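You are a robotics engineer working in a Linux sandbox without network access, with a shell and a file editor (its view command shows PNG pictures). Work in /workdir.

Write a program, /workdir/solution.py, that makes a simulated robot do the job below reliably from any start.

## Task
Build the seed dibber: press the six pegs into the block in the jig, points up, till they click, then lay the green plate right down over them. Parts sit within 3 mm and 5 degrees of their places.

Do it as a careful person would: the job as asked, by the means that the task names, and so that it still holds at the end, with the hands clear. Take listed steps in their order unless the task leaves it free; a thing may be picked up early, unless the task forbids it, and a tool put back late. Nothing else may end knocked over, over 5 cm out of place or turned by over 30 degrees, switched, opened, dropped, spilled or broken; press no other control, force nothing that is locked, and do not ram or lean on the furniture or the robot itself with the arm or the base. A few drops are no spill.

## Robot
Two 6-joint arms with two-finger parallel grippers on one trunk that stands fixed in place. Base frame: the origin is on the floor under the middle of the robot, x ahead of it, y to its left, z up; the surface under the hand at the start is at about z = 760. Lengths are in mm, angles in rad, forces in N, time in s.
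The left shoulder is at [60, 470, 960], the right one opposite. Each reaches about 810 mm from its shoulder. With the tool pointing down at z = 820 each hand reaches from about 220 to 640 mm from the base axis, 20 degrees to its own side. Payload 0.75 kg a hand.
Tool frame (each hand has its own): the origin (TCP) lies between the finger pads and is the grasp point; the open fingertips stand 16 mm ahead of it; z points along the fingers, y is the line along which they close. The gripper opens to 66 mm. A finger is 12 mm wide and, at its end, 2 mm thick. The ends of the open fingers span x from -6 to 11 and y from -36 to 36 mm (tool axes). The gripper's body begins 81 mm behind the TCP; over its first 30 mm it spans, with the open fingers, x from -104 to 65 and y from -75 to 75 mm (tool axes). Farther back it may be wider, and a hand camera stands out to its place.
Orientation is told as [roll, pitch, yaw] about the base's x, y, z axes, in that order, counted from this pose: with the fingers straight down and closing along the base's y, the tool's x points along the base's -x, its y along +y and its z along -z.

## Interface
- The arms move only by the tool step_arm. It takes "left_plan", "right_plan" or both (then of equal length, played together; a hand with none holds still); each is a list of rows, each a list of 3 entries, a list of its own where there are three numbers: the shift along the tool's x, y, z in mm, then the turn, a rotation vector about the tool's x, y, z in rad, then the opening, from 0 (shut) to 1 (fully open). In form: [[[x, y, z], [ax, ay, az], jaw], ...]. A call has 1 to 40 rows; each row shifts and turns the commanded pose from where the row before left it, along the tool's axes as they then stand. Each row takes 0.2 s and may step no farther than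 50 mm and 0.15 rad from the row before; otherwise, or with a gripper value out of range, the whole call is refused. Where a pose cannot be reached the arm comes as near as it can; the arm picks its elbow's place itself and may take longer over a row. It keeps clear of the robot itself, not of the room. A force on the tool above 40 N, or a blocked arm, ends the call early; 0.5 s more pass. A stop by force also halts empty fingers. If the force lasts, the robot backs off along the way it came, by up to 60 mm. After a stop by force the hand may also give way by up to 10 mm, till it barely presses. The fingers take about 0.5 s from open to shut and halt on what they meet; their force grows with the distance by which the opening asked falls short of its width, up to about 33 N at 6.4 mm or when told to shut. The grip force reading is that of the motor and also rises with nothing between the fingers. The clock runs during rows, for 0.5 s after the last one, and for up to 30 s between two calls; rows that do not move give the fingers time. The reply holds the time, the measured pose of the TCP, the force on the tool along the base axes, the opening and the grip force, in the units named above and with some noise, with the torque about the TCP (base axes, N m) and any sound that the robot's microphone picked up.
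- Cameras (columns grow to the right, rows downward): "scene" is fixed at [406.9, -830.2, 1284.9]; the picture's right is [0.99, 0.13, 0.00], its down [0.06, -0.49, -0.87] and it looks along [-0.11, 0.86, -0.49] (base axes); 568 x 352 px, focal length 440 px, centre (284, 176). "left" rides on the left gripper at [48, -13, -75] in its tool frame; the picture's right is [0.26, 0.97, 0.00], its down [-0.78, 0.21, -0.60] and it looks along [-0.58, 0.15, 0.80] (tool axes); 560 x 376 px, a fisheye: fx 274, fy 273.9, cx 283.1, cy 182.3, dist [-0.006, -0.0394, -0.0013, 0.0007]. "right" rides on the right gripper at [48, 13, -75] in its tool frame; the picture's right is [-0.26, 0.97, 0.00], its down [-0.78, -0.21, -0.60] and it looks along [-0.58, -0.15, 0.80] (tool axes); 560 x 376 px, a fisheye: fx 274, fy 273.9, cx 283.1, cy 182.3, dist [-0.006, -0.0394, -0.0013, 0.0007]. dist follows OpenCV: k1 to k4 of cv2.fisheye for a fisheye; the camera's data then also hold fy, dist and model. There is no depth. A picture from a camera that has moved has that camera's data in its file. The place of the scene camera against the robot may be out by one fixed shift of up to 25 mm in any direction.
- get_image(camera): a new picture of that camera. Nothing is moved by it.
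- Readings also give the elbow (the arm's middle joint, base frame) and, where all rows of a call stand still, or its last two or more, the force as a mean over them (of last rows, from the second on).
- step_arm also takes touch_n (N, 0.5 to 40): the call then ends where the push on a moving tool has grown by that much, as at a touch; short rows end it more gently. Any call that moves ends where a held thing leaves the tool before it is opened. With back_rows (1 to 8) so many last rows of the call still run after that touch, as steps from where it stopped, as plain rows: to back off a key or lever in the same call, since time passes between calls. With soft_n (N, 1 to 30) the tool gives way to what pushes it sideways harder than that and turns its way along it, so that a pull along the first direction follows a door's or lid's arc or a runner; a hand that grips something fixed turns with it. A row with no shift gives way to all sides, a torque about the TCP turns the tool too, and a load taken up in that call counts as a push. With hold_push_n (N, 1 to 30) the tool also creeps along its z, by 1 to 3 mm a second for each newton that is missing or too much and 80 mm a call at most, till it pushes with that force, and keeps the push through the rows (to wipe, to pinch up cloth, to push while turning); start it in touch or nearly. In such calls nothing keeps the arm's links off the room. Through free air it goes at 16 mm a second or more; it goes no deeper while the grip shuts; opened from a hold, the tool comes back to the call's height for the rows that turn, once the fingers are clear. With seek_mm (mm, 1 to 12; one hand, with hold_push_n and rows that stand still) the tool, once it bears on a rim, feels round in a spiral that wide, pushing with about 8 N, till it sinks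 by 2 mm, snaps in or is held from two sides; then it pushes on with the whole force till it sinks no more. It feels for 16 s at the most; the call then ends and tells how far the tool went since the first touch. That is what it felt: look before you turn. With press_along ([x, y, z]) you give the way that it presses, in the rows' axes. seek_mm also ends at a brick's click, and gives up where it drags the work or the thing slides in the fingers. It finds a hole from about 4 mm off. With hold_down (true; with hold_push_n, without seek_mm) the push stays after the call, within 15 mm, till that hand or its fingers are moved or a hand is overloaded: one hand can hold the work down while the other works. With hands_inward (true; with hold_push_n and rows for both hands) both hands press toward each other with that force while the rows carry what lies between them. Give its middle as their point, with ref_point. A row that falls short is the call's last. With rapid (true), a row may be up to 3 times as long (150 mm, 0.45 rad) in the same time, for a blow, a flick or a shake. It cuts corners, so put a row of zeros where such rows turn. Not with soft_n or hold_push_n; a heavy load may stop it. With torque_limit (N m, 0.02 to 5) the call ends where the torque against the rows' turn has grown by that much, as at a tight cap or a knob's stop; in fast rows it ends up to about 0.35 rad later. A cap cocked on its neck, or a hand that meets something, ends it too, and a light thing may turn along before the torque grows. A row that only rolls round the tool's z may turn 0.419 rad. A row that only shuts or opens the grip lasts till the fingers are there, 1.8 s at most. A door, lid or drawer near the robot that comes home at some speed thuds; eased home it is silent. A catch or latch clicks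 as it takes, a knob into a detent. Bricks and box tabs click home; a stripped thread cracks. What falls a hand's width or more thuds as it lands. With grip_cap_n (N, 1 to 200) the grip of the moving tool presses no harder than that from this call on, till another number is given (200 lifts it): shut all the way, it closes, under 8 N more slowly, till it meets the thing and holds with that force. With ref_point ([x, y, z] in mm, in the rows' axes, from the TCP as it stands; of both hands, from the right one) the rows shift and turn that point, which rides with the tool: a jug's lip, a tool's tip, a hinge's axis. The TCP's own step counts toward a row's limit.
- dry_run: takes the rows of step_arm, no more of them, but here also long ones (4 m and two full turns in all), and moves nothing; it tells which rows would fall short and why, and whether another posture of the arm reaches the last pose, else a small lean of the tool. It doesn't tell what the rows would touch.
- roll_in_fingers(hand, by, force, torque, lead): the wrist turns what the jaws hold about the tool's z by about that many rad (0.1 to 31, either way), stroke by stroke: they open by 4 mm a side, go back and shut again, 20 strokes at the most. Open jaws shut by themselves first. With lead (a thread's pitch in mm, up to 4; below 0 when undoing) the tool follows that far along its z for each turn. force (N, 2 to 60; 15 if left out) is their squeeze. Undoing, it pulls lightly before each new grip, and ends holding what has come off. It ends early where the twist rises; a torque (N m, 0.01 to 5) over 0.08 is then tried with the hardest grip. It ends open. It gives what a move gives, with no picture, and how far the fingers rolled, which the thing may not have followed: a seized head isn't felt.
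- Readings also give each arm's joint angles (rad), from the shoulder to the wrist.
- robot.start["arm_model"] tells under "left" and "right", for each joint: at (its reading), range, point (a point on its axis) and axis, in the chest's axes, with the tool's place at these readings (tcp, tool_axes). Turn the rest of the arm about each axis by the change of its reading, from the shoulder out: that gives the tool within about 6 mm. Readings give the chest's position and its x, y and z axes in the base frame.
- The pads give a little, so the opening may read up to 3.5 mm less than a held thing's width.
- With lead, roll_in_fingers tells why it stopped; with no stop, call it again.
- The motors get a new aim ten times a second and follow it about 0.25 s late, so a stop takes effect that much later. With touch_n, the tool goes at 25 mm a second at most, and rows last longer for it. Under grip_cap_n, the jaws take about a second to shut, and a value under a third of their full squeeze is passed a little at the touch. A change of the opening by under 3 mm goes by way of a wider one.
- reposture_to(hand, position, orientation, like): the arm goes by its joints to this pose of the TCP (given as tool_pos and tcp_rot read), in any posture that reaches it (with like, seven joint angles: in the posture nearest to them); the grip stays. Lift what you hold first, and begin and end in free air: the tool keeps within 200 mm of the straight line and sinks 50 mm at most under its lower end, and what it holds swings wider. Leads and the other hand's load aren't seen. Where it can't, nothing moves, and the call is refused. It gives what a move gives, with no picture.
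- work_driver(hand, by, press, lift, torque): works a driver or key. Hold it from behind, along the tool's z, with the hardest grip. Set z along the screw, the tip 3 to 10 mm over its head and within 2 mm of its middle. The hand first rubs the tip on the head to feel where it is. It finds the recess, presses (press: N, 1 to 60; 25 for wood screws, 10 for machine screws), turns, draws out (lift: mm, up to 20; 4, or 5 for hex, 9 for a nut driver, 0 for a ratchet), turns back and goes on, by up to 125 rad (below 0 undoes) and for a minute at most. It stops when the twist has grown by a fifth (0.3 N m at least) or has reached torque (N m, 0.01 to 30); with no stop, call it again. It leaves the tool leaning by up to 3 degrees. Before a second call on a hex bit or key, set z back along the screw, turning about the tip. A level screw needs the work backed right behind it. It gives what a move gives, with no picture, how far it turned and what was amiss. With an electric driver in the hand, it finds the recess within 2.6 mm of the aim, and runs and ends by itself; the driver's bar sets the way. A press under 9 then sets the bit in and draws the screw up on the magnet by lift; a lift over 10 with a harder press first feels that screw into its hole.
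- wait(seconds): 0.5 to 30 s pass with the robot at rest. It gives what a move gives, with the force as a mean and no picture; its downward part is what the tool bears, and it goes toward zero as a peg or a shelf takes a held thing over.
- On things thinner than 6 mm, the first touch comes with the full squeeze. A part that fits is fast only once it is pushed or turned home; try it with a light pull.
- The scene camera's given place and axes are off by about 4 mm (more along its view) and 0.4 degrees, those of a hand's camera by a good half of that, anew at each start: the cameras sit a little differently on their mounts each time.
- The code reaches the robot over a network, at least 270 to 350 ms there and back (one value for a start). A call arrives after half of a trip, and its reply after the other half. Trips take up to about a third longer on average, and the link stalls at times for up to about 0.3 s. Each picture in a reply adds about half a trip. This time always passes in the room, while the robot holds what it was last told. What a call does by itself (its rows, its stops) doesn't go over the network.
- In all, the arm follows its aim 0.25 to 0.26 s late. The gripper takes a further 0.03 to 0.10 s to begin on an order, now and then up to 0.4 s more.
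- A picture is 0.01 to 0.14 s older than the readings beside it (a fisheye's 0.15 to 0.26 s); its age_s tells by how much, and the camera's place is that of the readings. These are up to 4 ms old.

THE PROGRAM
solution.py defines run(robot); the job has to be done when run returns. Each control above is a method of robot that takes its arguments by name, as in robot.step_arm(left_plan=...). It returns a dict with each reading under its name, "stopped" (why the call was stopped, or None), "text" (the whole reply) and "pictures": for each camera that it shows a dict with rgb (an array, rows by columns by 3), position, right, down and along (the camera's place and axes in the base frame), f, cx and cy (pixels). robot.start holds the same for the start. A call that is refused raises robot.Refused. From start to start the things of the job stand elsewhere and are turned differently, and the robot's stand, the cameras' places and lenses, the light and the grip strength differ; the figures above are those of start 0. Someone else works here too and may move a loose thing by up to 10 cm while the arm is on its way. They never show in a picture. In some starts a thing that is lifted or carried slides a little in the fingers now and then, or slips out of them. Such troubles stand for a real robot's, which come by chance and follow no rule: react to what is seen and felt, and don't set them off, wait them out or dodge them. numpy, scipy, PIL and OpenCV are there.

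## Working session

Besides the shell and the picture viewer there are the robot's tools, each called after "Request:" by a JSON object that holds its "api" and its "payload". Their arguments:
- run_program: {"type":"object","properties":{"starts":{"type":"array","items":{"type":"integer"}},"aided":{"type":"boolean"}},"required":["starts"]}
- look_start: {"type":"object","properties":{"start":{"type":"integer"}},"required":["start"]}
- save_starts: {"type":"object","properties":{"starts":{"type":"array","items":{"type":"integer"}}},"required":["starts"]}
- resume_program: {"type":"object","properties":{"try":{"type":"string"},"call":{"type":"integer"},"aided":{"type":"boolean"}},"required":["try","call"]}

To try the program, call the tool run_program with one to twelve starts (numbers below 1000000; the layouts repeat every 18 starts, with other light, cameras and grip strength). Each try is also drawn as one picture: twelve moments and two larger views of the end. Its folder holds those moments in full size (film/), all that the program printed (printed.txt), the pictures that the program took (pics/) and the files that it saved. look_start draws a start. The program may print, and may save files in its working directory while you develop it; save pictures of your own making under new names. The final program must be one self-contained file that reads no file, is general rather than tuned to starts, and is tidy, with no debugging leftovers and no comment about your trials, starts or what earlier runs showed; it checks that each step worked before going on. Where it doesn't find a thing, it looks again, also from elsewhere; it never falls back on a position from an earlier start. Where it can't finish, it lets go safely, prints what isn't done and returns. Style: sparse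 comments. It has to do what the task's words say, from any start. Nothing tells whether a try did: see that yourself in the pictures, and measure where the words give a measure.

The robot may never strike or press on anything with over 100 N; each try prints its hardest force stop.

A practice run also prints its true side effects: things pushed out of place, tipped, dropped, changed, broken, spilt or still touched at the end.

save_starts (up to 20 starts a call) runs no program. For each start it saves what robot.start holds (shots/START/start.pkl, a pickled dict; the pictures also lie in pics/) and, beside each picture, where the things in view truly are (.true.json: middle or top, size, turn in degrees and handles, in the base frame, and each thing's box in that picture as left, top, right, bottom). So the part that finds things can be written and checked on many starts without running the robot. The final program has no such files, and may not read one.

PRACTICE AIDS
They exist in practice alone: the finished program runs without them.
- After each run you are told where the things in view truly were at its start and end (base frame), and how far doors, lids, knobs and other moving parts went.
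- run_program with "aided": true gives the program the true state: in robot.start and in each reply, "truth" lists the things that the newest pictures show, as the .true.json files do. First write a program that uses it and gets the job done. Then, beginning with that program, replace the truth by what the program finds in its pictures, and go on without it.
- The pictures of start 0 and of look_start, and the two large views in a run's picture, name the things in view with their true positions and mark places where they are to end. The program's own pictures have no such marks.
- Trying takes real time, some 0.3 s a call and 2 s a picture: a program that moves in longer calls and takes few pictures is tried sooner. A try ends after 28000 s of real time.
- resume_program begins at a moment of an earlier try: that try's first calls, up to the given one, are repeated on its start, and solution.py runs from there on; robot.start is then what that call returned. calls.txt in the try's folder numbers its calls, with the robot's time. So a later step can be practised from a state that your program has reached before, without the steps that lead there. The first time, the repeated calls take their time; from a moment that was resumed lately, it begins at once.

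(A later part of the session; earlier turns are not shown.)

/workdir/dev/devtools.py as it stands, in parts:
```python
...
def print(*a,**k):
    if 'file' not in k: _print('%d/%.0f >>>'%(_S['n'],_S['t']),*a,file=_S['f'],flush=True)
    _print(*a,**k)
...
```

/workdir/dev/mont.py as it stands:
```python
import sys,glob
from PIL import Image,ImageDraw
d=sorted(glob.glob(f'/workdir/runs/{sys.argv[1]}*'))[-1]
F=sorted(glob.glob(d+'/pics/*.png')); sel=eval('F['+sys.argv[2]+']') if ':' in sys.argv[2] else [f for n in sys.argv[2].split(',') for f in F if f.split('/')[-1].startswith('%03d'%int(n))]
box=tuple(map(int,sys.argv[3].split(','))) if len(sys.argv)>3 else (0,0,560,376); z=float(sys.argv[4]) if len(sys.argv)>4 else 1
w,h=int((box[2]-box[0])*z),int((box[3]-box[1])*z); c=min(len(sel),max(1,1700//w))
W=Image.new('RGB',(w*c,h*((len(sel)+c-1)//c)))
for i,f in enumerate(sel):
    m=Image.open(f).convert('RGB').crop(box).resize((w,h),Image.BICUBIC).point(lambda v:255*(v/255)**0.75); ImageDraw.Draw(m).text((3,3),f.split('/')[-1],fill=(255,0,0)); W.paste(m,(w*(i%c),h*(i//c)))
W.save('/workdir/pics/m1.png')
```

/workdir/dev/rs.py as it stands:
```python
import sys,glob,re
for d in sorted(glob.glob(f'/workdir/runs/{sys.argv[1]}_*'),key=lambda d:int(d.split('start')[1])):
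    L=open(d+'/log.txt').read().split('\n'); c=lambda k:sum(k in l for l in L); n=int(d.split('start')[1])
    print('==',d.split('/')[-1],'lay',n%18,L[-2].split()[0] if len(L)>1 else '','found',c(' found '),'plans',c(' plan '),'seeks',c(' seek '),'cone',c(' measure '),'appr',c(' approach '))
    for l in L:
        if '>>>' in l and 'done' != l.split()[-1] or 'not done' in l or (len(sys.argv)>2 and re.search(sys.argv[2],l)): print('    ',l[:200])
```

Request:
{"api": "run_program", "payload": {"starts": [0,2,3,5,6,14]}}

```text
start 0: the program ran to its end; ended at 398 s after 178 calls; force stops 0; side effects: none; picture: runs/017_start0/film.png
truly, at the start (base frame, mm): depth plate middle [488.0, -303.0, 783.0], turned -94.0 degrees; dibber peg middle [339.0, 142.0, 786.0], turned 18.0 degrees; dibber peg middle [469.0, 208.0, 800.0], turned -87.0 degrees; dibber peg middle [511.0, 210.0, 800.0], turned -87.0 degrees; dibber peg middle [299.0, 43.0, 786.0], turned -116.0 degrees; dibber peg middle [382.0, 69.0, 786.0], turned -67.0 degrees; dibber peg middle [494.0, 41.0, 786.0], turned 75.0 degrees; peg rack middle [470.0, 187.0, 773.0], turned -87.0 degrees; dibber block middle [465.0, -50.0, 778.0], turned -90.0 degrees; plate rest middle [488.0, -303.0, 769.0], turned -94.0 degrees; rubber stamp middle [600.0, -100.0, 799.0], turned -90.0 degrees; ink pad lid middle [605.0, 67.0, 762.0], turned to 180.0 degrees (shut 0.0, open 180.0); mount board card middle [615.0, 190.0, 761.0], turned -87.0 degrees; ink pad middle [605.0, -7.0, 766.0], turned 0.0 degrees; blunt pencil middle [630.0, -228.0, 763.0], turned -86.0 degrees
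truly, at the end (base frame, mm): depth plate middle [466.0, -49.0, 795.0], turned -90.0 degrees; dibber peg middle [484.0, -49.0, 804.0], turned 9.0 degrees; dibber peg middle [447.0, -9.0, 804.0], turned -117.0 degrees; dibber peg middle [447.0, -49.0, 804.0], turned -142.0 degrees; dibber peg middle [448.0, -89.0, 804.0], turned -127.0 degrees; dibber peg middle [484.0, -89.0, 804.0], turned -128.0 degrees; dibber peg middle [483.0, -9.0, 804.0], turned 90.0 degrees; dibber block middle [466.0, -49.0, 778.0], turned -90.0 degrees; rubber stamp middle [600.0, -100.0, 799.0], turned -90.0 degrees; ink pad middle [605.0, -7.0, 766.0], turned 0.0 degrees; ink pad lid middle [605.0, 67.0, 762.0], turned to 180.0 degrees (shut 0.0, open 180.0); peg rack middle [470.0, 187.0, 773.0], turned -87.0 degrees; plate rest middle [488.0, -303.0, 769.0], turned -93.0 degrees; blunt pencil middle [630.0, -228.0, 763.0], turned -86.0 degrees; front bottom slat middle [730.0, -10.0, 813.0], turned -90.0 degrees; mount board card middle [615.0, 190.0, 761.0], turned -87.0 degrees
truly, parts that move: ink pad lid turns from 0 (shut) to 180 (open) degrees: 180 at the start, 180 to 180 on the way, 180 at the end; sharpener crank turns from 0 (shut) to 360 (open) degrees: 0 at the start, 0 to 0 on the way, 0 at the end; front right nail slides from 0 (shut) to 20 (open) mm: 0 at the start, 0 to 0 on the way, 0 at the end; front left nail slides from 0 (shut) to 20 (open) mm: 0 at the start, 0 to 0 on the way, 0 at the end; paper drawer slides from 0 (shut) to 330 (open) mm: 0 at the start, 0 to 0 on the way, 0 at the end; back left nail slides from 0 (shut) to 20 (open) mm: 0 at the start, 0 to 0 on the way, 0 at the end
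done

start 2: the program ran to its end; ended at 352 s after 172 calls; force stops 0; side effects: none; picture: runs/017_start2/film.png
truly, at the start (base frame, mm): depth plate middle [353.0, -383.0, 783.0], turned -128.0 degrees; dibber peg middle [300.0, 105.0, 786.0], turned 159.0 degrees; dibber peg middle [398.0, 115.0, 786.0], turned 106.0 degrees; dibber peg middle [487.0, 130.0, 786.0], turned -70.0 degrees; dibber peg middle [310.0, -15.0, 800.0], turned -79.0 degrees; dibber peg middle [351.0, -7.0, 800.0], turned -79.0 degrees; dibber peg middle [424.0, -2.0, 786.0], turned 169.0 degrees; dibber block middle [415.0, -150.0, 778.0], turned -90.0 degrees; peg rack middle [347.0, 13.0, 773.0], turned -79.0 degrees; rubber stamp middle [550.0, -200.0, 799.0], turned -90.0 degrees; plate rest middle [353.0, -383.0, 769.0], turned -128.0 degrees; ink pad middle [555.0, -107.0, 766.0], turned 0.0 degrees; blunt pencil middle [580.0, -328.0, 763.0], turned -86.0 degrees; ink pad lid middle [555.0, -33.0, 762.0], turned to 180.0 degrees (shut 0.0, open 180.0); blunt pencil middle [610.0, -328.0, 763.0], turned -93.0 degrees; front bottom slat middle [680.0, -110.0, 813.0], turned -90.0 degrees
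truly, at the end (base frame, mm): depth plate middle [415.0, -151.0, 795.0], turned -89.0 degrees; dibber peg middle [433.0, -111.0, 804.0], turned 145.0 degrees; dibber peg middle [433.0, -151.0, 804.0], turned 152.0 degrees; dibber peg middle [397.0, -111.0, 805.0], turned -132.0 degrees; dibber peg middle [397.0, -151.0, 804.0], turned -96.0 degrees; dibber peg middle [398.0, -191.0, 804.0], turned -100.0 degrees; dibber peg middle [434.0, -190.0, 805.0], turned -27.0 degrees; dibber block middle [415.0, -151.0, 778.0], turned -90.0 degrees; peg rack middle [347.0, 10.0, 773.0], turned -78.0 degrees; rubber stamp middle [550.0, -200.0, 799.0], turned -90.0 degrees; ink pad middle [555.0, -107.0, 766.0], turned 0.0 degrees; ink pad lid middle [555.0, -33.0, 762.0], turned to 180.0 degrees (shut 0.0, open 180.0); plate rest middle [353.0, -383.0, 769.0], turned -128.0 degrees; blunt pencil middle [580.0, -328.0, 763.0], turned -86.0 degrees; front bottom slat middle [680.0, -110.0, 813.0], turned -90.0 degrees; mount board card middle [565.0, 90.0, 761.0], turned -87.0 degrees
truly, parts that move: ink pad lid turns from 0 (shut) to 180 (open) degrees: 180 at the start, 180 to 180 on the way, 180 at the end; sharpener crank turns from 0 (shut) to 360 (open) degrees: 0 at the start, 0 to 0 on the way, 0 at the end; front left nail slides from 0 (shut) to 20 (open) mm: 0 at the start, 0 to 0 on the way, 0 at the end; front right nail slides from 0 (shut) to 20 (open) mm: 0 at the start, 0 to 0 on the way, 0 at the end; back left nail slides from 0 (shut) to 20 (open) mm: 0 at the start, 0 to 0 on the way, 0 at the end
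Setback: the right arm was stopped: stopped in row 8 (right hand): the held thing left the tool; the commanded pose is now the measured one
done

start 3: the program ran to its end; ended at 344 s after 165 calls; force stops 0; side effects: none; picture: runs/017_start3/film.png
truly, at the start (base frame, mm): depth plate middle [410.0, -303.0, 783.0], turned -98.0 degrees; dibber peg middle [326.0, 190.0, 786.0], turned -144.0 degrees; dibber peg middle [357.0, 87.0, 800.0], turned -85.0 degrees; dibber peg middle [479.0, 165.0, 786.0], turned -134.0 degrees; dibber peg middle [318.0, 42.0, 800.0], turned -85.0 degrees; dibber peg middle [360.0, 45.0, 800.0], turned -85.0 degrees; dibber peg middle [476.0, 39.0, 786.0], turned 51.0 degrees; peg rack middle [358.0, 66.0, 773.0], turned -85.0 degrees; plate rest middle [410.0, -303.0, 769.0], turned -98.0 degrees; dibber block middle [415.0, -100.0, 778.0], turned -90.0 degrees; mount board card middle [565.0, 140.0, 761.0], turned -87.0 degrees; ink pad lid middle [555.0, 17.0, 762.0], turned to 180.0 degrees (shut 0.0, open 180.0); rubber stamp middle [550.0, -150.0, 799.0], turned -90.0 degrees; ink pad middle [555.0, -57.0, 766.0], turned 0.0 degrees; blunt pencil middle [580.0, -278.0, 763.0], turned -86.0 degrees; blunt pencil middle [610.0, -278.0, 763.0], turned -93.0 degrees
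truly, at the end (base frame, mm): depth plate middle [416.0, -100.0, 795.0], turned -90.0 degrees; dibber peg middle [398.0, -60.0, 804.0], turned -98.0 degrees; dibber peg middle [398.0, -140.0, 804.0], turned -115.0 degrees; dibber peg middle [434.0, -60.0, 804.0], turned 179.0 degrees; dibber peg middle [434.0, -100.0, 804.0], turned -100.0 degrees; dibber peg middle [434.0, -140.0, 804.0], turned -101.0 degrees; dibber peg middle [398.0, -100.0, 804.0], turned 37.0 degrees; dibber block middle [416.0, -100.0, 778.0], turned -90.0 degrees; peg rack middle [356.0, 63.0, 773.0], turned -85.0 degrees; rubber stamp middle [550.0, -150.0, 799.0], turned -90.0 degrees; ink pad middle [555.0, -57.0, 766.0], turned 0.0 degrees; ink pad lid middle [555.0, 17.0, 762.0], turned to 180.0 degrees (shut 0.0, open 180.0); plate rest middle [410.0, -303.0, 769.0], turned -98.0 degrees; blunt pencil middle [580.0, -278.0, 763.0], turned -86.0 degrees; front bottom slat middle [680.0, -60.0, 813.0], turned -90.0 degrees; mount board card middle [565.0, 140.0, 761.0], turned -87.0 degrees
truly, parts that move: ink pad lid turns from 0 (shut) to 180 (open) degrees: 180 at the start, 180 to 180 on the way, 180 at the end; front left nail slides from 0 (shut) to 20 (open) mm: 0 at the start, 0 to 0 on the way, 0 at the end; front right nail slides from 0 (shut) to 20 (open) mm: 0 at the start, 0 to 0 on the way, 0 at the end; sharpener crank turns from 0 (shut) to 360 (open) degrees: 0 at the start, 0 to 0 on the way, 0 at the end; kitchen scale tare button slides from 0 (shut) to 2 (open) mm: -0 at the start, -0 to -0 on the way, -0 at the end
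done

start 5: the program ran to its end; ended at 381 s after 173 calls; force stops 0; side effects: none; picture: runs/017_start5/film.png
truly, at the start (base frame, mm): depth plate middle [379.0, -358.0, 783.0], turned -126.0 degrees; dibber peg middle [302.0, 105.0, 786.0], turned 157.0 degrees; dibber peg middle [380.0, 61.0, 800.0], turned -90.0 degrees; dibber peg middle [420.0, 116.0, 786.0], turned 165.0 degrees; dibber peg middle [349.0, -36.0, 786.0], turned 41.0 degrees; dibber peg middle [390.0, -37.0, 767.0], turned 0.0 degrees; dibber peg middle [501.0, 34.0, 786.0], turned -180.0 degrees; peg rack middle [380.0, 40.0, 773.0], turned -90.0 degrees; dibber block middle [415.0, -150.0, 778.0], turned -90.0 degrees; plate rest middle [379.0, -358.0, 769.0], turned -126.0 degrees; mount board card middle [565.0, 90.0, 761.0], turned -87.0 degrees; ink pad lid middle [555.0, -33.0, 762.0], turned to 180.0 degrees (shut 0.0, open 180.0); rubber stamp middle [550.0, -200.0, 799.0], turned -90.0 degrees; ink pad middle [555.0, -107.0, 766.0], turned 0.0 degrees; blunt pencil middle [580.0, -328.0, 763.0], turned -86.0 degrees; front right nail middle [680.0, -231.0, 829.0], slid to 0.0 (shut 0.0, open 20.0)
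truly, at the end (base frame, mm): depth plate middle [414.0, -151.0, 795.0], turned -90.0 degrees; dibber peg middle [396.0, -191.0, 804.0], turned 97.0 degrees; dibber peg middle [432.0, -191.0, 804.0], turned -119.0 degrees; dibber peg middle [432.0, -111.0, 804.0], turned 74.0 degrees; dibber peg middle [432.0, -151.0, 805.0], turned 29.0 degrees; dibber peg middle [396.0, -151.0, 804.0], turned 8.0 degrees; dibber peg middle [396.0, -111.0, 804.0], turned 132.0 degrees; dibber block middle [414.0, -151.0, 778.0], turned -90.0 degrees; peg rack middle [380.0, 39.0, 773.0], turned -90.0 degrees; rubber stamp middle [550.0, -200.0, 799.0], turned -90.0 degrees; ink pad middle [555.0, -107.0, 766.0], turned 0.0 degrees; ink pad lid middle [555.0, -33.0, 762.0], turned to 180.0 degrees (shut 0.0, open 180.0); plate rest middle [379.0, -358.0, 769.0], turned -126.0 degrees; blunt pencil middle [580.0, -328.0, 763.0], turned -86.0 degrees; front bottom slat middle [680.0, -110.0, 813.0], turned -90.0 degrees; mount board card middle [565.0, 90.0, 761.0], turned -87.0 degrees
truly, parts that move: ink pad lid turns from 0 (shut) to 180 (open) degrees: 180 at the start, 180 to 180 on the way, 180 at the end; front right nail slides from 0 (shut) to 20 (open) mm: 0 at the start, 0 to 0 on the way, 0 at the end; front left nail slides from 0 (shut) to 20 (open) mm: 0 at the start, 0 to 0 on the way, 0 at the end; back left nail slides from 0 (shut) to 20 (open) mm: 0 at the start, 0 to 0 on the way, 0 at the end; sharpener crank turns from 0 (shut) to 360 (open) degrees: 0 at the start, 0 to 0 on the way, 0 at the end
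Setback: the peg is not seen where it was
done

start 6: the program ran to its end; ended at 354 s after 165 calls; force stops 0; side effects: none; picture: runs/017_start6/film.png
truly, at the start (base frame, mm): depth plate middle [296.0, -320.0, 783.0], turned -64.0 degrees; dibber peg middle [300.0, 99.0, 800.0], turned -93.0 degrees; dibber peg middle [342.0, 97.0, 800.0], turned -93.0 degrees; dibber peg middle [493.0, 51.0, 786.0], turned -83.0 degrees; dibber peg middle [298.0, 57.0, 800.0], turned -93.0 degrees; dibber peg middle [365.0, -61.0, 786.0], turned -126.0 degrees; dibber peg middle [456.0, -7.0, 768.0], turned 18.0 degrees; dibber block middle [415.0, -150.0, 778.0], turned -90.0 degrees; plate rest middle [296.0, -320.0, 769.0], turned -64.0 degrees; rubber stamp middle [550.0, -200.0, 799.0], turned -90.0 degrees; peg rack middle [341.0, 76.0, 773.0], turned -93.0 degrees; blunt pencil middle [580.0, -328.0, 763.0], turned -86.0 degrees; ink pad middle [555.0, -107.0, 766.0], turned 0.0 degrees; blunt pencil middle [610.0, -328.0, 763.0], turned -93.0 degrees; ink pad lid middle [555.0, -33.0, 762.0], turned to 180.0 degrees (shut 0.0, open 180.0); front bottom slat middle [680.0, -110.0, 813.0], turned -90.0 degrees
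truly, at the end (base frame, mm): depth plate middle [416.0, -150.0, 795.0], turned -90.0 degrees; dibber peg middle [433.0, -110.0, 805.0], turned -123.0 degrees; dibber peg middle [433.0, -150.0, 804.0], turned -118.0 degrees; dibber peg middle [397.0, -109.0, 805.0], turned -130.0 degrees; dibber peg middle [433.0, -190.0, 805.0], turned -132.0 degrees; dibber peg middle [397.0, -190.0, 804.0], turned -156.0 degrees; dibber peg middle [397.0, -149.0, 804.0], turned -106.0 degrees; dibber block middle [416.0, -150.0, 778.0], turned -90.0 degrees; rubber stamp middle [550.0, -200.0, 799.0], turned -90.0 degrees; ink pad middle [555.0, -107.0, 766.0], turned 0.0 degrees; plate rest middle [296.0, -320.0, 769.0], turned -63.0 degrees; peg rack middle [341.0, 76.0, 773.0], turned -93.0 degrees; ink pad lid middle [555.0, -33.0, 762.0], turned to 180.0 degrees (shut 0.0, open 180.0); blunt pencil middle [580.0, -328.0, 763.0], turned -86.0 degrees; front bottom slat middle [680.0, -110.0, 813.0], turned -90.0 degrees; mount board card middle [565.0, 90.0, 761.0], turned -87.0 degrees
truly, parts that move: ink pad lid turns from 0 (shut) to 180 (open) degrees: 180 at the start, 180 to 180 on the way, 180 at the end; sharpener crank turns from 0 (shut) to 360 (open) degrees: 0 at the start, 0 to 0 on the way, 0 at the end; front left nail slides from 0 (shut) to 20 (open) mm: 0 at the start, 0 to 0 on the way, 0 at the end; front right nail slides from 0 (shut) to 20 (open) mm: 0 at the start, 0 to 0 on the way, 0 at the end
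done

start 14: the program ran to its end; ended at 491 s after 221 calls; force stops 0; side effects: none; picture: runs/017_start14/film.png
truly, at the start (base frame, mm): depth plate middle [299.0, -279.0, 783.0], turned -93.0 degrees; dibber peg middle [294.0, 4.0, 786.0], turned 173.0 degrees; dibber peg middle [334.0, 71.0, 786.0], turned -36.0 degrees; dibber peg middle [385.0, 105.0, 767.0], turned -167.0 degrees; dibber peg middle [326.0, -7.0, 800.0], turned -79.0 degrees; dibber peg middle [355.0, -58.0, 786.0], turned -28.0 degrees; dibber peg middle [451.0, -19.0, 786.0], turned -84.0 degrees; peg rack middle [363.0, 21.0, 773.0], turned -79.0 degrees; rubber stamp middle [550.0, -200.0, 799.0], turned -90.0 degrees; dibber block middle [415.0, -150.0, 778.0], turned -90.0 degrees; plate rest middle [299.0, -279.0, 769.0], turned -93.0 degrees; blunt pencil middle [580.0, -328.0, 763.0], turned -86.0 degrees; ink pad lid middle [555.0, -33.0, 762.0], turned to 180.0 degrees (shut 0.0, open 180.0); mount board card middle [565.0, 90.0, 761.0], turned -87.0 degrees; blunt pencil middle [610.0, -328.0, 763.0], turned -93.0 degrees; ink pad middle [555.0, -107.0, 766.0], turned 0.0 degrees
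truly, at the end (base frame, mm): depth plate middle [416.0, -150.0, 795.0], turned -90.0 degrees; dibber peg middle [398.0, -150.0, 804.0], turned 68.0 degrees; dibber peg middle [434.0, -110.0, 805.0], turned -67.0 degrees; dibber peg middle [398.0, -110.0, 804.0], turned -11.0 degrees; dibber peg middle [434.0, -150.0, 805.0], turned -78.0 degrees; dibber peg middle [398.0, -190.0, 805.0], turned -42.0 degrees; dibber peg middle [434.0, -190.0, 804.0], turned -114.0 degrees; dibber block middle [416.0, -150.0, 778.0], turned -90.0 degrees; peg rack middle [364.0, 20.0, 773.0], turned -79.0 degrees; plate rest middle [299.0, -278.0, 769.0], turned -93.0 degrees; rubber stamp middle [550.0, -200.0, 799.0], turned -90.0 degrees; ink pad middle [555.0, -107.0, 766.0], turned 0.0 degrees; ink pad lid middle [555.0, -33.0, 762.0], turned to 180.0 degrees (shut 0.0, open 180.0); blunt pencil middle [580.0, -328.0, 763.0], turned -86.0 degrees; front bottom slat middle [680.0, -110.0, 813.0], turned -90.0 degrees; mount board card middle [565.0, 90.0, 761.0], turned -87.0 degrees
truly, parts that move: ink pad lid turns from 0 (shut) to 180 (open) degrees: 180 at the start, 180 to 180 on the way, 180 at the end; front left nail slides from 0 (shut) to 20 (open) mm: 0 at the start, 0 to 0 on the way, 0 at the end; front right nail slides from 0 (shut) to 20 (open) mm: 0 at the start, 0 to 0 on the way, 0 at the end; sharpener crank turns from 0 (shut) to 360 (open) degrees: 0 at the start, 0 to 0 on the way, 0 at the end
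Setback: the peg is not seen where it was
Setback: the peg is not seen where it was
Setback: the peg is not seen where it was
Setback: the peg is not seen where it was
Setback: the peg is not seen where it was
Setback: the peg is not seen where it was
done
```

```bash
cd /workdir/dev; python3 rs.py 017 'laid|pegs \['
```

```text
== 017_start0 lay 0 178/398 found 6 plans 6 seeks 1 cone 0 appr 31
     178/398 pegs [np.float64(0.6), np.float64(0.4), np.float64(0.4), np.float64(0.1), np.float64(0.5), np.float64(0.4)]
     178/398 laid [ 0.1 -0.5 -1.4] [ 0.8 -0.4  0.3] 90
== 017_start2 lay 2 172/351 found 6 plans 6 seeks 0 cone 0 appr 23
     144/301 >>> Setback: the right arm was stopped: stopped in row 8 (right hand): the held thing left the tool; the commanded pose is now the measured one
     172/351 pegs [np.float64(0.2), np.float64(1.0), np.float64(0.1), np.float64(0.4), np.float64(1.0), np.float64(1.8)]
     172/351 laid [ 0.2 -1.9 -0.3] [0.6 0.5 1.3] 79
== 017_start3 lay 3 165/343 found 6 plans 6 seeks 0 cone 0 appr 24
     165/343 pegs [np.float64(-0.3), np.float64(1.0), np.float64(0.1), np.float64(0.8), np.float64(0.3), np.float64(1.2)]
     165/343 laid [ 0.6 -1.5  0.1] [0.9 1.1 0.3] 92
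== 017_start5 lay 5 173/381 found 7 plans 7 seeks 1 cone 0 appr 21
     67/149 >>> Setback: the peg is not seen where it was
     173/381 pegs [np.float64(-0.4), np.float64(-0.2), np.float64(0.8), np.float64(0.1), np.float64(0.1), np.float64(-0.3)]
     173/381 laid [-0.7 -1.2 -1.6] [ 1.1 -0.1 -0.7] 90
== 017_start6 lay 6 165/354 found 6 plans 6 seeks 1 cone 0 appr 21
     165/354 pegs [np.float64(0.7), np.float64(0.2), np.float64(0.2), np.float64(0.3), np.float64(1.0), np.float64(0.8)]
     165/354 laid [ 0.9 -1.2 -0.7] [1.4 0.3 0.3] 98
== 017_start14 lay 14 221/491 found 12 plans 12 seeks 0 cone 0 appr 28
     49/111 >>> Setback: the peg is not seen where it was
     78/170 >>> Setback: the peg is not seen where it was
     87/187 >>> Setback: the peg is not seen where it was
     96/213 >>> Setback: the peg is not seen where it was
     107/246 >>> Setback: the peg is not seen where it was
     131/289 >>> Setback: the peg is not seen where it was
     221/491 pegs [np.float64(-0.1), np.float64(1.0), np.float64(1.1), np.float64(0.4), np.float64(1.3), np.float64(0.6)]
     221/491 laid [ 0.7 -1.4 -0.7] [ 0.5  1.  -0.1] 91
```

```bash
cd /workdir; awk -F/ '$1>=136' runs/017_start2/log.txt | cut -c1-170 | grep -v approach; echo; awk -F/ '$1>=60 && $1<=100' runs/017_start5/log.txt | cut -c1-150| grep -v approach; echo; grep -E "found|plan|pick|>>>" runs/017_start14/log.txt | cut -c1-150
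```

```text
137/287 plate grip right [0.  9.5 3.1 0. ] -9.31602909820587
139/289 plate [ 351.7 -380.4  787.6] [  -0.2   -0.1 -128.9]
141/293 plate [ 351.2 -380.5  787.6] [  -0.2   -0.1 -128.9]
143/298 --- checkpoint [0, 1, 2, 3, 4, 5] [0, 1, 2, 3, 4, 5]
144/301 said ['stopped in row 8 (right hand): the held thing left the tool; the commanded pose is now the measured one']
144/301 >>> Setback: the right arm was stopped: stopped in row 8 (right hand): the held thing left the tool; the commanded pose is now the measured one
146/303 --- checkpoint [0, 1, 2, 3, 4, 5] [0, 1, 2, 3, 4, 5]
148/305 plate grip right [0.  9.5 0.  0. ] -9.077398296498743
150/307 plate [ 348.2 -378.8  787.5] [ 0.   0.  52.6]
153/314 plate [ 348.  -379.1  787.5] [-0.1  0.2 52.6]
155/318 --- checkpoint [0, 1, 2, 3, 4, 5] [0, 1, 2, 3, 4, 5]
158/323 held plate [3.2 0.  6.2] [ 3.3 -0.5 15.6] 57.8
161/329 held plate [ 3.3 -0.5 15.6] None 57.8
162/333 lowered [ 2.7 -0.7  2.3]
163/335 lowered [ 1.4 -0.4 -0.2]
164/337 lowered [ 1.3 -0.7  1.2]
165/339 press 4 [ 1.1 -1.  -2.8] [  1.2   3.6   1.  -12.   -5.1   0.9] [-1.  -1.   1.7  6.8 -1.2 -0.1] [0.01, 0.1, 2.65] 5 57.8
167/341 --- checkpoint [0, 1, 2, 3, 4, 5] [0, 1, 2, 3, 4, 5]
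172/351 pegs [np.float64(0.2), np.float64(1.0), np.float64(0.1), np.float64(0.4), np.float64(1.0), np.float64(1.8)]
172/351 laid [ 0.2 -1.9 -0.3] [0.6 0.5 1.3] 79
172/351 >>> done

60/133 entered [ -0.3   0.  -12.7] [-3.6, -1.3, 1.2]
62/136 --- checkpoint [0, 2] [0, 2]
62/136 plan 21.5 right [395.9 -11.  767.5] 90 -> [ 402.9 -150.5  778. ] ('block', 3) lean 60.0 direct 13.7 7.1 6.7
65/145 pick [ 0.3  0.1 -0. ] 60 0.78 [ 1.9 -0.3 80.3]
67/149 >>> Setback: the peg is not seen where it was
67/149 --- checkpoint [0, 2] [0, 2]
73/167 found [396.4 -10.9 768.1] [ -0.1 -10.   -0.1] 105 0.7553956834532374
73/167 --- checkpoint [0, 2] [0, 2]
73/167 plan 23.0 right [396.4 -10.9 767.5] 90 -> [ 403.2 -150.2  778. ] ('block', 3) lean 60.0 direct 14.3 7.3 7.0
75/174 pick [0.  0.1 0. ] 61 0.79 [-0.1 -0.5 84.6]
77/178 pick [-0.  -0.1 -0. ] 57 0.6 [1.3 0.2 0.9]
82/189    held [22.  -0.  23.6] -> [ 0.3 -0.1 -0.1] [ 0.  -0.1 -0. ] 56 56
84/195 entered [ 2.   1.4 -0.8] [-4.6, -5.2, 11.4]
85/201 said ['the right tool went since the first touch: [-2.7, -2.9, -6.4]', 'stopped in row 5 (right hand): it sank and bears again, or is held from
85/201 seek ['the right tool went since the first touch: [-2.7, -2.9, -6.4]', 'stopped in row 5 (right hand): it sank and bears again, or is held from
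85/201 entered [-0.4 -1.1 -7.1] [0.4, 1.4, 0.6]
86/203 press 6 [ 0.3 -0.7  0.4] [-5.6 -8.2  1.9 15.3 -8.6 -9.2] [ -2.9   4.1 -12.5  10.1   7.5 -16.6] [0.43, -5.01, 12.8] 2 13.4
87/205 said ['heard: snap']
87/205 press 12 [ 0.4 -0.7 -3.4] [ -7.5  -2.8   0.8  20.3 -16.8 -11.6] [ -0.1   7.8 -13.4   2.4  12.  -12.3] [3.84, -1.18, 15.33] 3 13.4
88/206 entered [ -0.9  -1.  -12.2] [0.4, 0.9, 3.2]
90/209 --- checkpoint [0, 2, 3] [0, 2, 3]
90/209 plan 8.8 right [308.5 105.3 760. ] 0 -> [ 403.2 -190.6  778. ] ('block', 1) lean 15.0 direct 1.0 0.6 0.5
93/216 pick [ 0.5 -0.3 -0. ] 58 0.97 [-1.6 -3.1 59. ]
95/220 pick [ 0.2 -0.6 -0. ] 56 0.77 [0.1 1.1 0.3]
100/230    held [10.1 -0.  33.1] -> [-0.6 -0.3  1.1] [ 0.1  0.  -0. ] 44 46

26/58 found [354.7 -55.4 759.9] [-0.  0. 10.] 350 0.8663366336633663
26/58 found [389.3  82.4 768.1] [-2.4  9.7 -0.2] 315 0.7241379310344828
26/58 found [450.3 -15.2 760.1] [-0. -0. 10.] 305 0.7702020202020202
26/58 found [331.7  73.7 759.7] [ 0.  0. 10.] 237 0.8172413793103448
26/58 found [325.1  -4.7 773.5] [-0. -0. 10.] 211 0.7455830388692579
26/58 found [293.7   5.7 759.9] [-0.1  0.1 10. ] 185 0.6851851851851852
26/58 plan 19.0 right [354.7 -55.3 760. ] 0 -> [ 398.4 -186.9  778. ] ('block', 1) lean 0.0 direct 0.0 0.0 0.0
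28/70 pick [-0.1 -0.1  0. ] 43 1.0 [ 2.   0.3 70.1]
31/77 pick [ 0.1 -0.1  0. ] 48 0.76 [1.  1.1 1. ]
44/102 plan 19.3 right [325.1  -4.8 774. ] 0 -> [ 434.4 -186.7  778. ] ('block', 0) lean 0.0 direct 0.0 0.0 0.0
47/107 pick [-0.1 -0.4 -0. ] 21 0.42 [ 3.9 -0.5 49.6]
49/111 >>> Setback: the peg is not seen where it was
54/121 found [325.3  -5.  773.6] [-0. -0. 10.] 66 0.9705882352941176
54/121 plan 20.6 right [450.2 -15.2 760. ] 0 -> [ 434.5 -186.7  778. ] ('block', 0) lean 10.0 direct 0.6 0.3 0.3
56/125 pick [ 0.3  0.5 -0. ] 47 0.96 [ 0.7  0.7 71.4]
59/131 pick [ 0.2  0.2 -0. ] 49 0.73 [-0.4 -0.3  1.5]
72/156 plan 20.1 right [325.2  -5.1 774. ] 0 -> [ 434.1 -146.9  778. ] ('block', 2) lean 0.0 direct 0.2 0.1 0.1
75/164 pick [0.2 0.3 0. ] 29 0.57 [ 2.1 -1.7 48. ]
78/170 >>> Setback: the peg is not seen where it was
83/180 found [325.5  -4.6 773.8] [-0.  -0.1 10. ] 64 0.9411764705882353
83/180 plan 21.3 right [293.5   5.9 760. ] 0 -> [ 398.1 -147.1  778. ] ('block', 3) lean 5.0 direct 3.2 3.0 0.2
85/182 pick [ 0.3  0.2 -0. ] 14 0.3 [ 1.9  0.7 67.9]
87/187 >>> Setback: the peg is not seen where it was
93/203 found [294.1   6.4 760.1] [-0.1 -0.  10. ] 42 0.525
93/203 plan 22.1 right [293.9   6.3 760. ] 0 -> [ 433.7 -106.7  778. ] ('block', 4) lean 5.0 direct 3.7 3.6 0.1
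96/213 >>> Setback: the peg is not seen where it was
102/229 found [294.2   6.4 760. ] [-0.1 -0.  10. ] 47 0.5802469135802469
102/229 plan 22.9 right [325.5  -4.7 774. ] 0 -> [ 433.8 -106.7  778. ] ('block', 4) lean -5.0 direct 0.4 0.3 0.2
105/242 pick [ 0.3 -0.1 -0. ] 25 0.48 [-0.9 -2.4 44.8]
107/246 >>> Setback: the peg is not seen where it was
112/255 found [325.6  -4.8 773.7] [ 0.  0. 10.] 67 0.9710144927536232
112/255 plan 22.6 right [325.6  -4.8 774. ] 0 -> [ 434.4 -146.6  778. ] ('block', 2) lean 0.0 direct 0.2 0.1 0.0
114/258 pick [ 0.1  0.1 -0. ] 34 0.68 [ 1.1  1.5 52.4]
116/262 pick [ 0.4 -0.1 -0. ] 20 0.8 [-0.5 -1.4 -0.3]
128/284 plan 23.0 right [294.    6.3 760. ] 0 -> [ 433.7 -106.2  778. ] ('block', 4) lean 5.0 direct 3.7 3.3 0.4
131/289 >>> Setback: the peg is not seen where it was
136/304 found [293.5   9.  759.7] [-0.1 -0.1 10. ] 43 0.5512820512820513
136/304 plan 28.3 right [293.2   8.8 760. ] 0 -> [ 397.6 -145.8  778. ] ('block', 3) lean -5.0 direct 6.1 5.3 0.8
139/317 pick [0.1 0.  0. ] 30 0.75 [ 2.1  3.  59.9]
141/321 pick [ 0.4 -0.8 -0. ] 30 0.71 [-0.6  0.4 -1.5]
153/346 plan 21.6 right [331.7  73.8 760. ] 0 -> [ 433.5 -105.2  778. ] ('block', 4) lean 10.0 direct 4.9 4.5 0.3
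156/351 pick [-0.1  1.9  0. ] 50 0.89 [ 3.  -0.4 63. ]
159/358 pick [ 0.2  1.7 -0. ] 48 0.91 [0.7 1.5 1. ]
172/383 plan 16.2 left [389.3  82.4 767.5] 90 -> [ 397.  -104.5  778. ] ('block', 5) lean 50.0 direct 16.2 10.0 6.2
176/394 pick [0.  1.8 0. ] 77 1.0 [-2.  -5.2 82.6]
179/402 pick [-0.6  0.7  0. ] 78 0.89 [0.3 0.5 1.2]
221/491 >>> done
```

View /workdir/runs/017_start2/film.png

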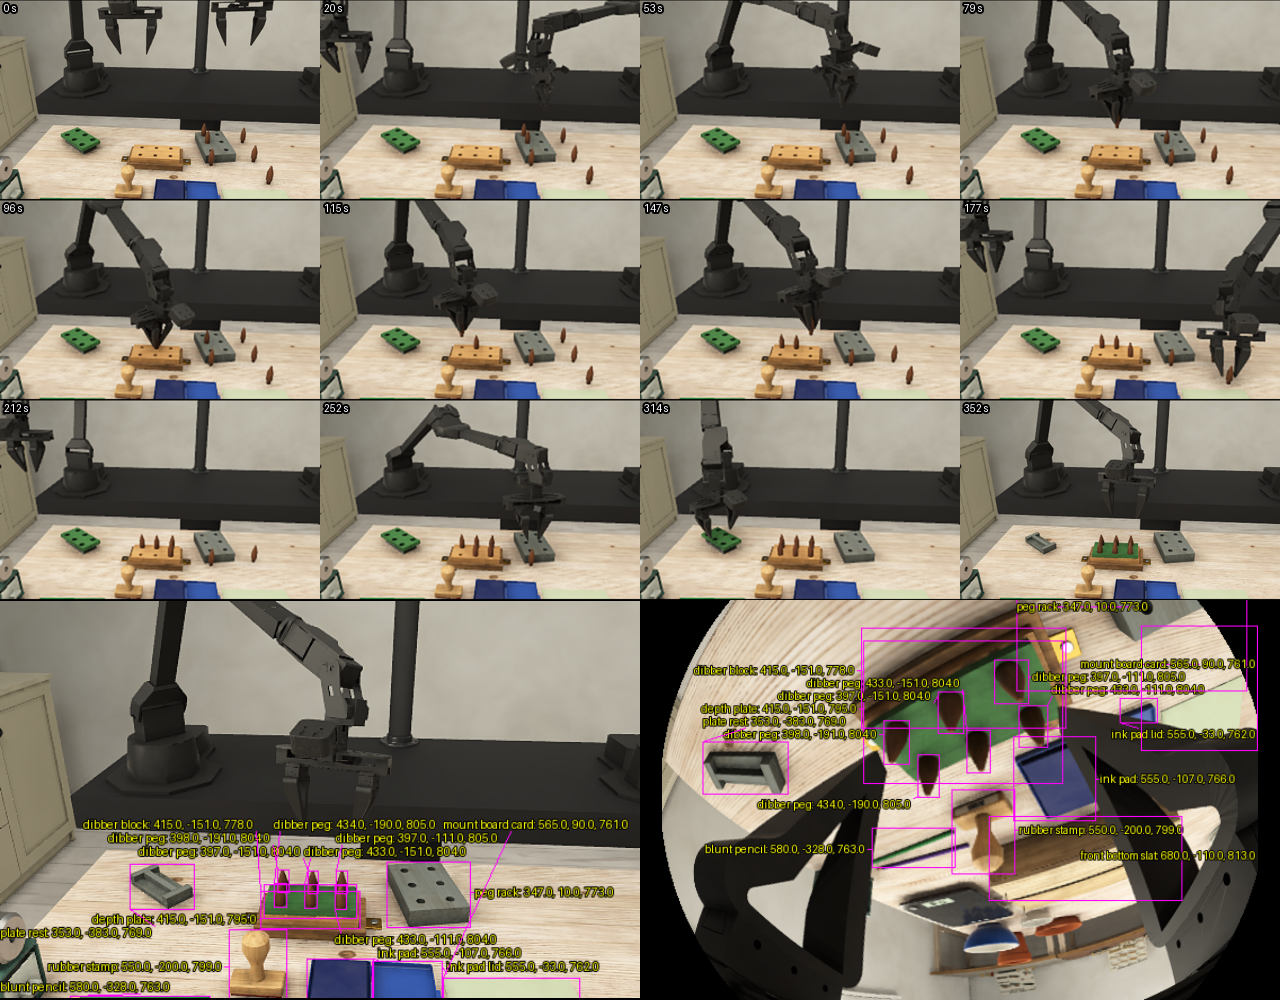

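```bash
cd /workdir; for d in runs/017*; do echo $d; grep -E "held plate" $d/log.txt | cut -c1-100;  grep -E "   held" $d/log.txt | sed 's/.*->//' | tr '\n' ';'; echo; done; cd dev; cat > pic.py <<'EOF'
import sys,glob
D=glob.glob('/workdir/runs/'+sys.argv[1])[0]
calls=[int(l.split()[0]) for l in open(D+'/calls.txt') if 'get_image' in l]
F=[f for f in sorted(glob.glob(D+'/pics/*.png')) if '/000_' not in f]; m=dict(zip(calls[::-1],F[::-1]))
print(','.join(m[int(n)].split('/')[-1][:3] for n in sys.argv[2].split(',')))
EOF
cat > mc.sh <<'EOF'
#!/bin/bash
# montage by call numbers
cd /workdir/dev; python3 mont.py $1 $(python3 pic.py $1 $2) $3 $4
EOF
chmod +x mc.sh; sed -i "s/d=sorted(glob.glob(f'\/workdir\/runs\/{sys.argv\[1\]}\*'))\[-1\]/d=sorted(glob.glob(f'\/workdir\/runs\/{sys.argv[1]}*'))[0]/" mont.py; ./mc.sh 017_start14 47,49,78,85,87,96,107,131 140,0,460,260 1.3
```

```text
runs/017_start0
164/370 held plate [2.7 0.  6.4] [ 2.7 -0.5  8.6] 57.9
167/375 held plate [ 2.7 -0.5  8.6] [ 2.8 -0.5  8.5] 57.9
 [-0.5 -0.4  0.6] [0.1 0.3 0. ] 38 38; [-0.7  0.3 -0.3] [-0.1 -0.5  0. ] 46 46; [-0.8 -0.2  0.6] [ 0. -0. -0.] 34 33; [-0.7 -0.2 -0.2] [ 0.1 -0.  -0. ] 45 46; [-0.5  0.2  0.2] [ 0.  -0.2 -0. ] 52 52; [-0.1  0.2 -0.1] [ 0.1  0.1 -0. ] 45 47;
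runs/017_start14
207/462 held plate [2.9 0.  5.7] [ 2.4 -0.3  7.4] 57.8
210/468 held plate [ 2.4 -0.3  7.4] [ 2.8 -0.1  5.5] 57.8
 [-1.  -0.2  0.4] [ 0.2 -0.  -0. ] 35 38; [-0.5 -0.2  0.3] [ 0.1 -0.  -0. ] 43 45; [-0.9 -0.2  0.2] [-0.1  0.4  0. ] 34 35; [ 0.2 -0.1  0.2] [-0.1  0.1 -0. ] 26 26; [-0.5 -0.2  1. ] [ 0.2 -0.1 -0. ] 40 42; [ 0.7  0.2 -0.9] [ 0.   0.1 -0. ] 46 45;
runs/017_start2
158/323 held plate [3.2 0.  6.2] [ 3.3 -0.5 15.6] 57.8
161/329 held plate [ 3.3 -0.5 15.6] None 57.8
 [-0.3 -0.2  0.1] [ 0.1 -0.1  0. ] 36 35; [ 0.2 -0.2 -0.3] [0.  0.2 0. ] 32 31; [-0.4 -0.1 -0.3] [ 0.  0. -0.] 44 44; [-1.6  0.2  2.7] [ 0.  -0.1 -0. ] 53 54; [ 0.2 -0.2 -0.7] [ 0.  0. -0.] 41 44; [-0.6 -0.3  0.2] [0.1 0.1 0. ] 33 33;
runs/017_start3
151/315 held plate [3.6 0.  6.1] None 57.8
154/321 held plate [3.6 0.  6.1] None 57.8
 [-0.3 -0.2  0.5] [ 0.1  0.2 -0. ] 32 32; [ 0.1 -0.2  1.9] [ 0.1  0.  -0. ] 36 38; [-1.2 -0.2  0.6] [ 0.  0. -0.] 41 39; [-0.2  0.2 -0.5] [ 0.  -0.1 -0. ] 44 44; [ 0.3  0.1 -0.1] [ 0.   0.1 -0. ] 56 57; [0.4 0.2 0.1] [ 0.1  0.1 -0. ] 48 49;
runs/017_start5
160/355 held plate [3.5 0.  6.2] None 57.9
162/358 held plate [3.5 0.  6.2] None 57.9
 [ 0.2 -0.2  0.4] [ 0. -0.  0.] 28 26; [ 0.1 -0.2  0.1] [ 0.   0.1 -0. ] 38 39; [ 0.3 -0.1 -0.1] [ 0.  -0.1 -0. ] 56 56; [-0.6 -0.3  1.1] [ 0.1  0.  -0. ] 44 46; [ 0.5 -0.2  0. ] [ 0.   0.1 -0. ] 53 53; [-1.1  0.2  0.2] [ 0.  0. -0.] 59 58;
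runs/017_start6
152/328 held plate [2.8 0.  5.4] None 57.8
154/331 held plate [2.8 0.  5.4] None 57.8
 [-0.7 -0.2  0.7] [0.  0.2 0. ] 31 31; [-1.2 -0.2  0.9] [ 0.1  0.  -0. ] 42 42; [-0.5 -0.1  0.3] [ 0.1 -0.  -0. ] 40 41; [-0.5 -0.2  0.6] [ 0.1  0.  -0. ] 37 39; [-3.9  0.8 -6. ] [5.5 0.  7.8] 15 24; [-0.1  0.1 -0.5] [ 0.1  0.2 -0. ] 58 58;
```

View /workdir/pics/m1.png

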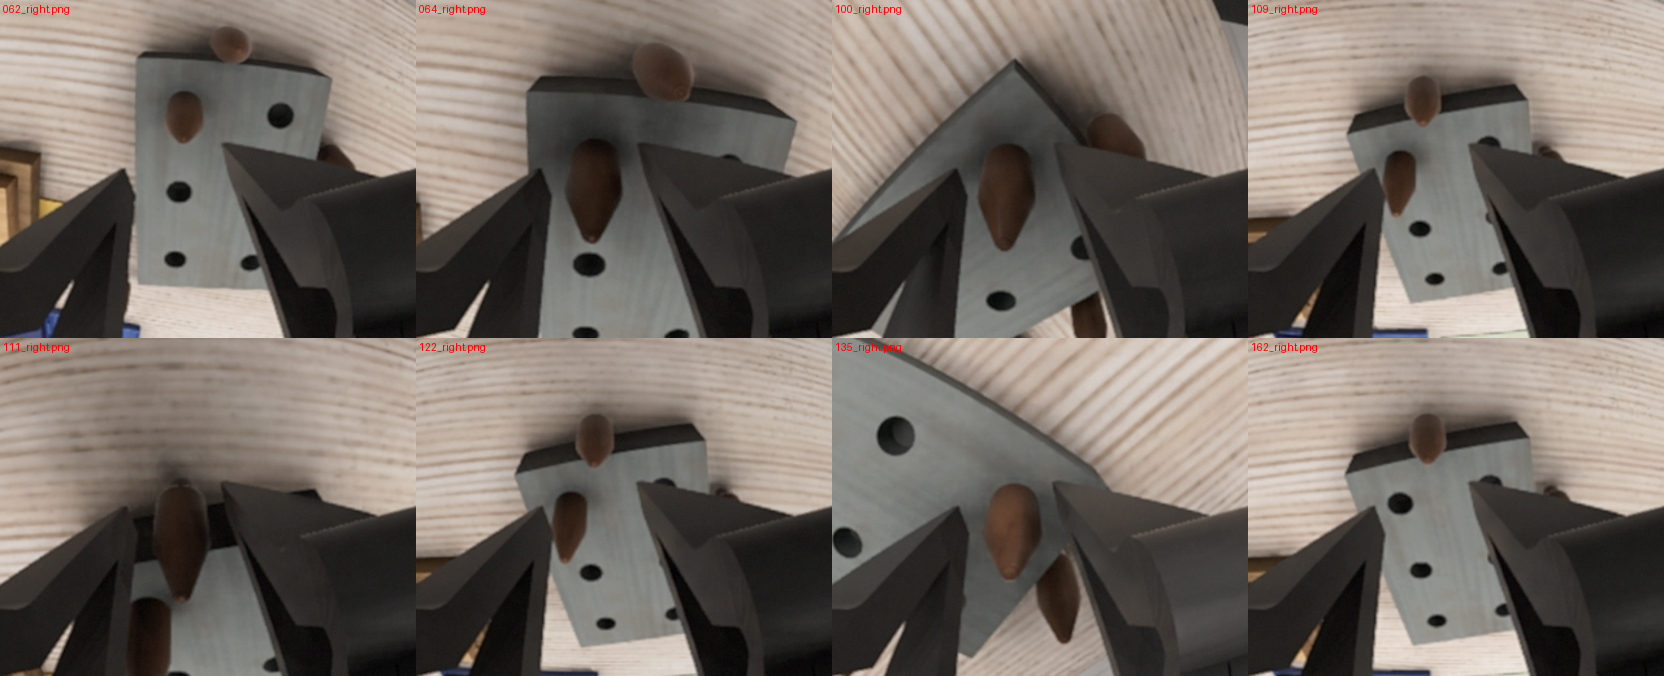

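```bash
cd /workdir/dev; grep -E "plan|pick|  held|entered|press|seek " ../runs/017_start6/log.txt | sed -n '/90 ->/,+14p' | cut -c1-170;  ./mc.sh 017_start3 151,154; cp ../pics/m1.png ../pics/a.png; ./mc.sh 017_start2 158,161;  cp ../pics/m1.png ../pics/b.png; ./mc.sh 017_start5 67,160; cp ../pics/m1.png ../pics/c.png; python3 -c "
from PIL import Image
import numpy as np
a=[np.array(Image.open('/workdir/pics/%s.png'%n)) for n in 'abc']
t=[x[:,i*560:(i+1)*560] for x in a for i in (0,1)]
Image.fromarray(np.vstack([np.hstack(t[:3]),np.hstack(t[3:])])).save('/workdir/pics/m1.png')"
```

```text
(no output)
```

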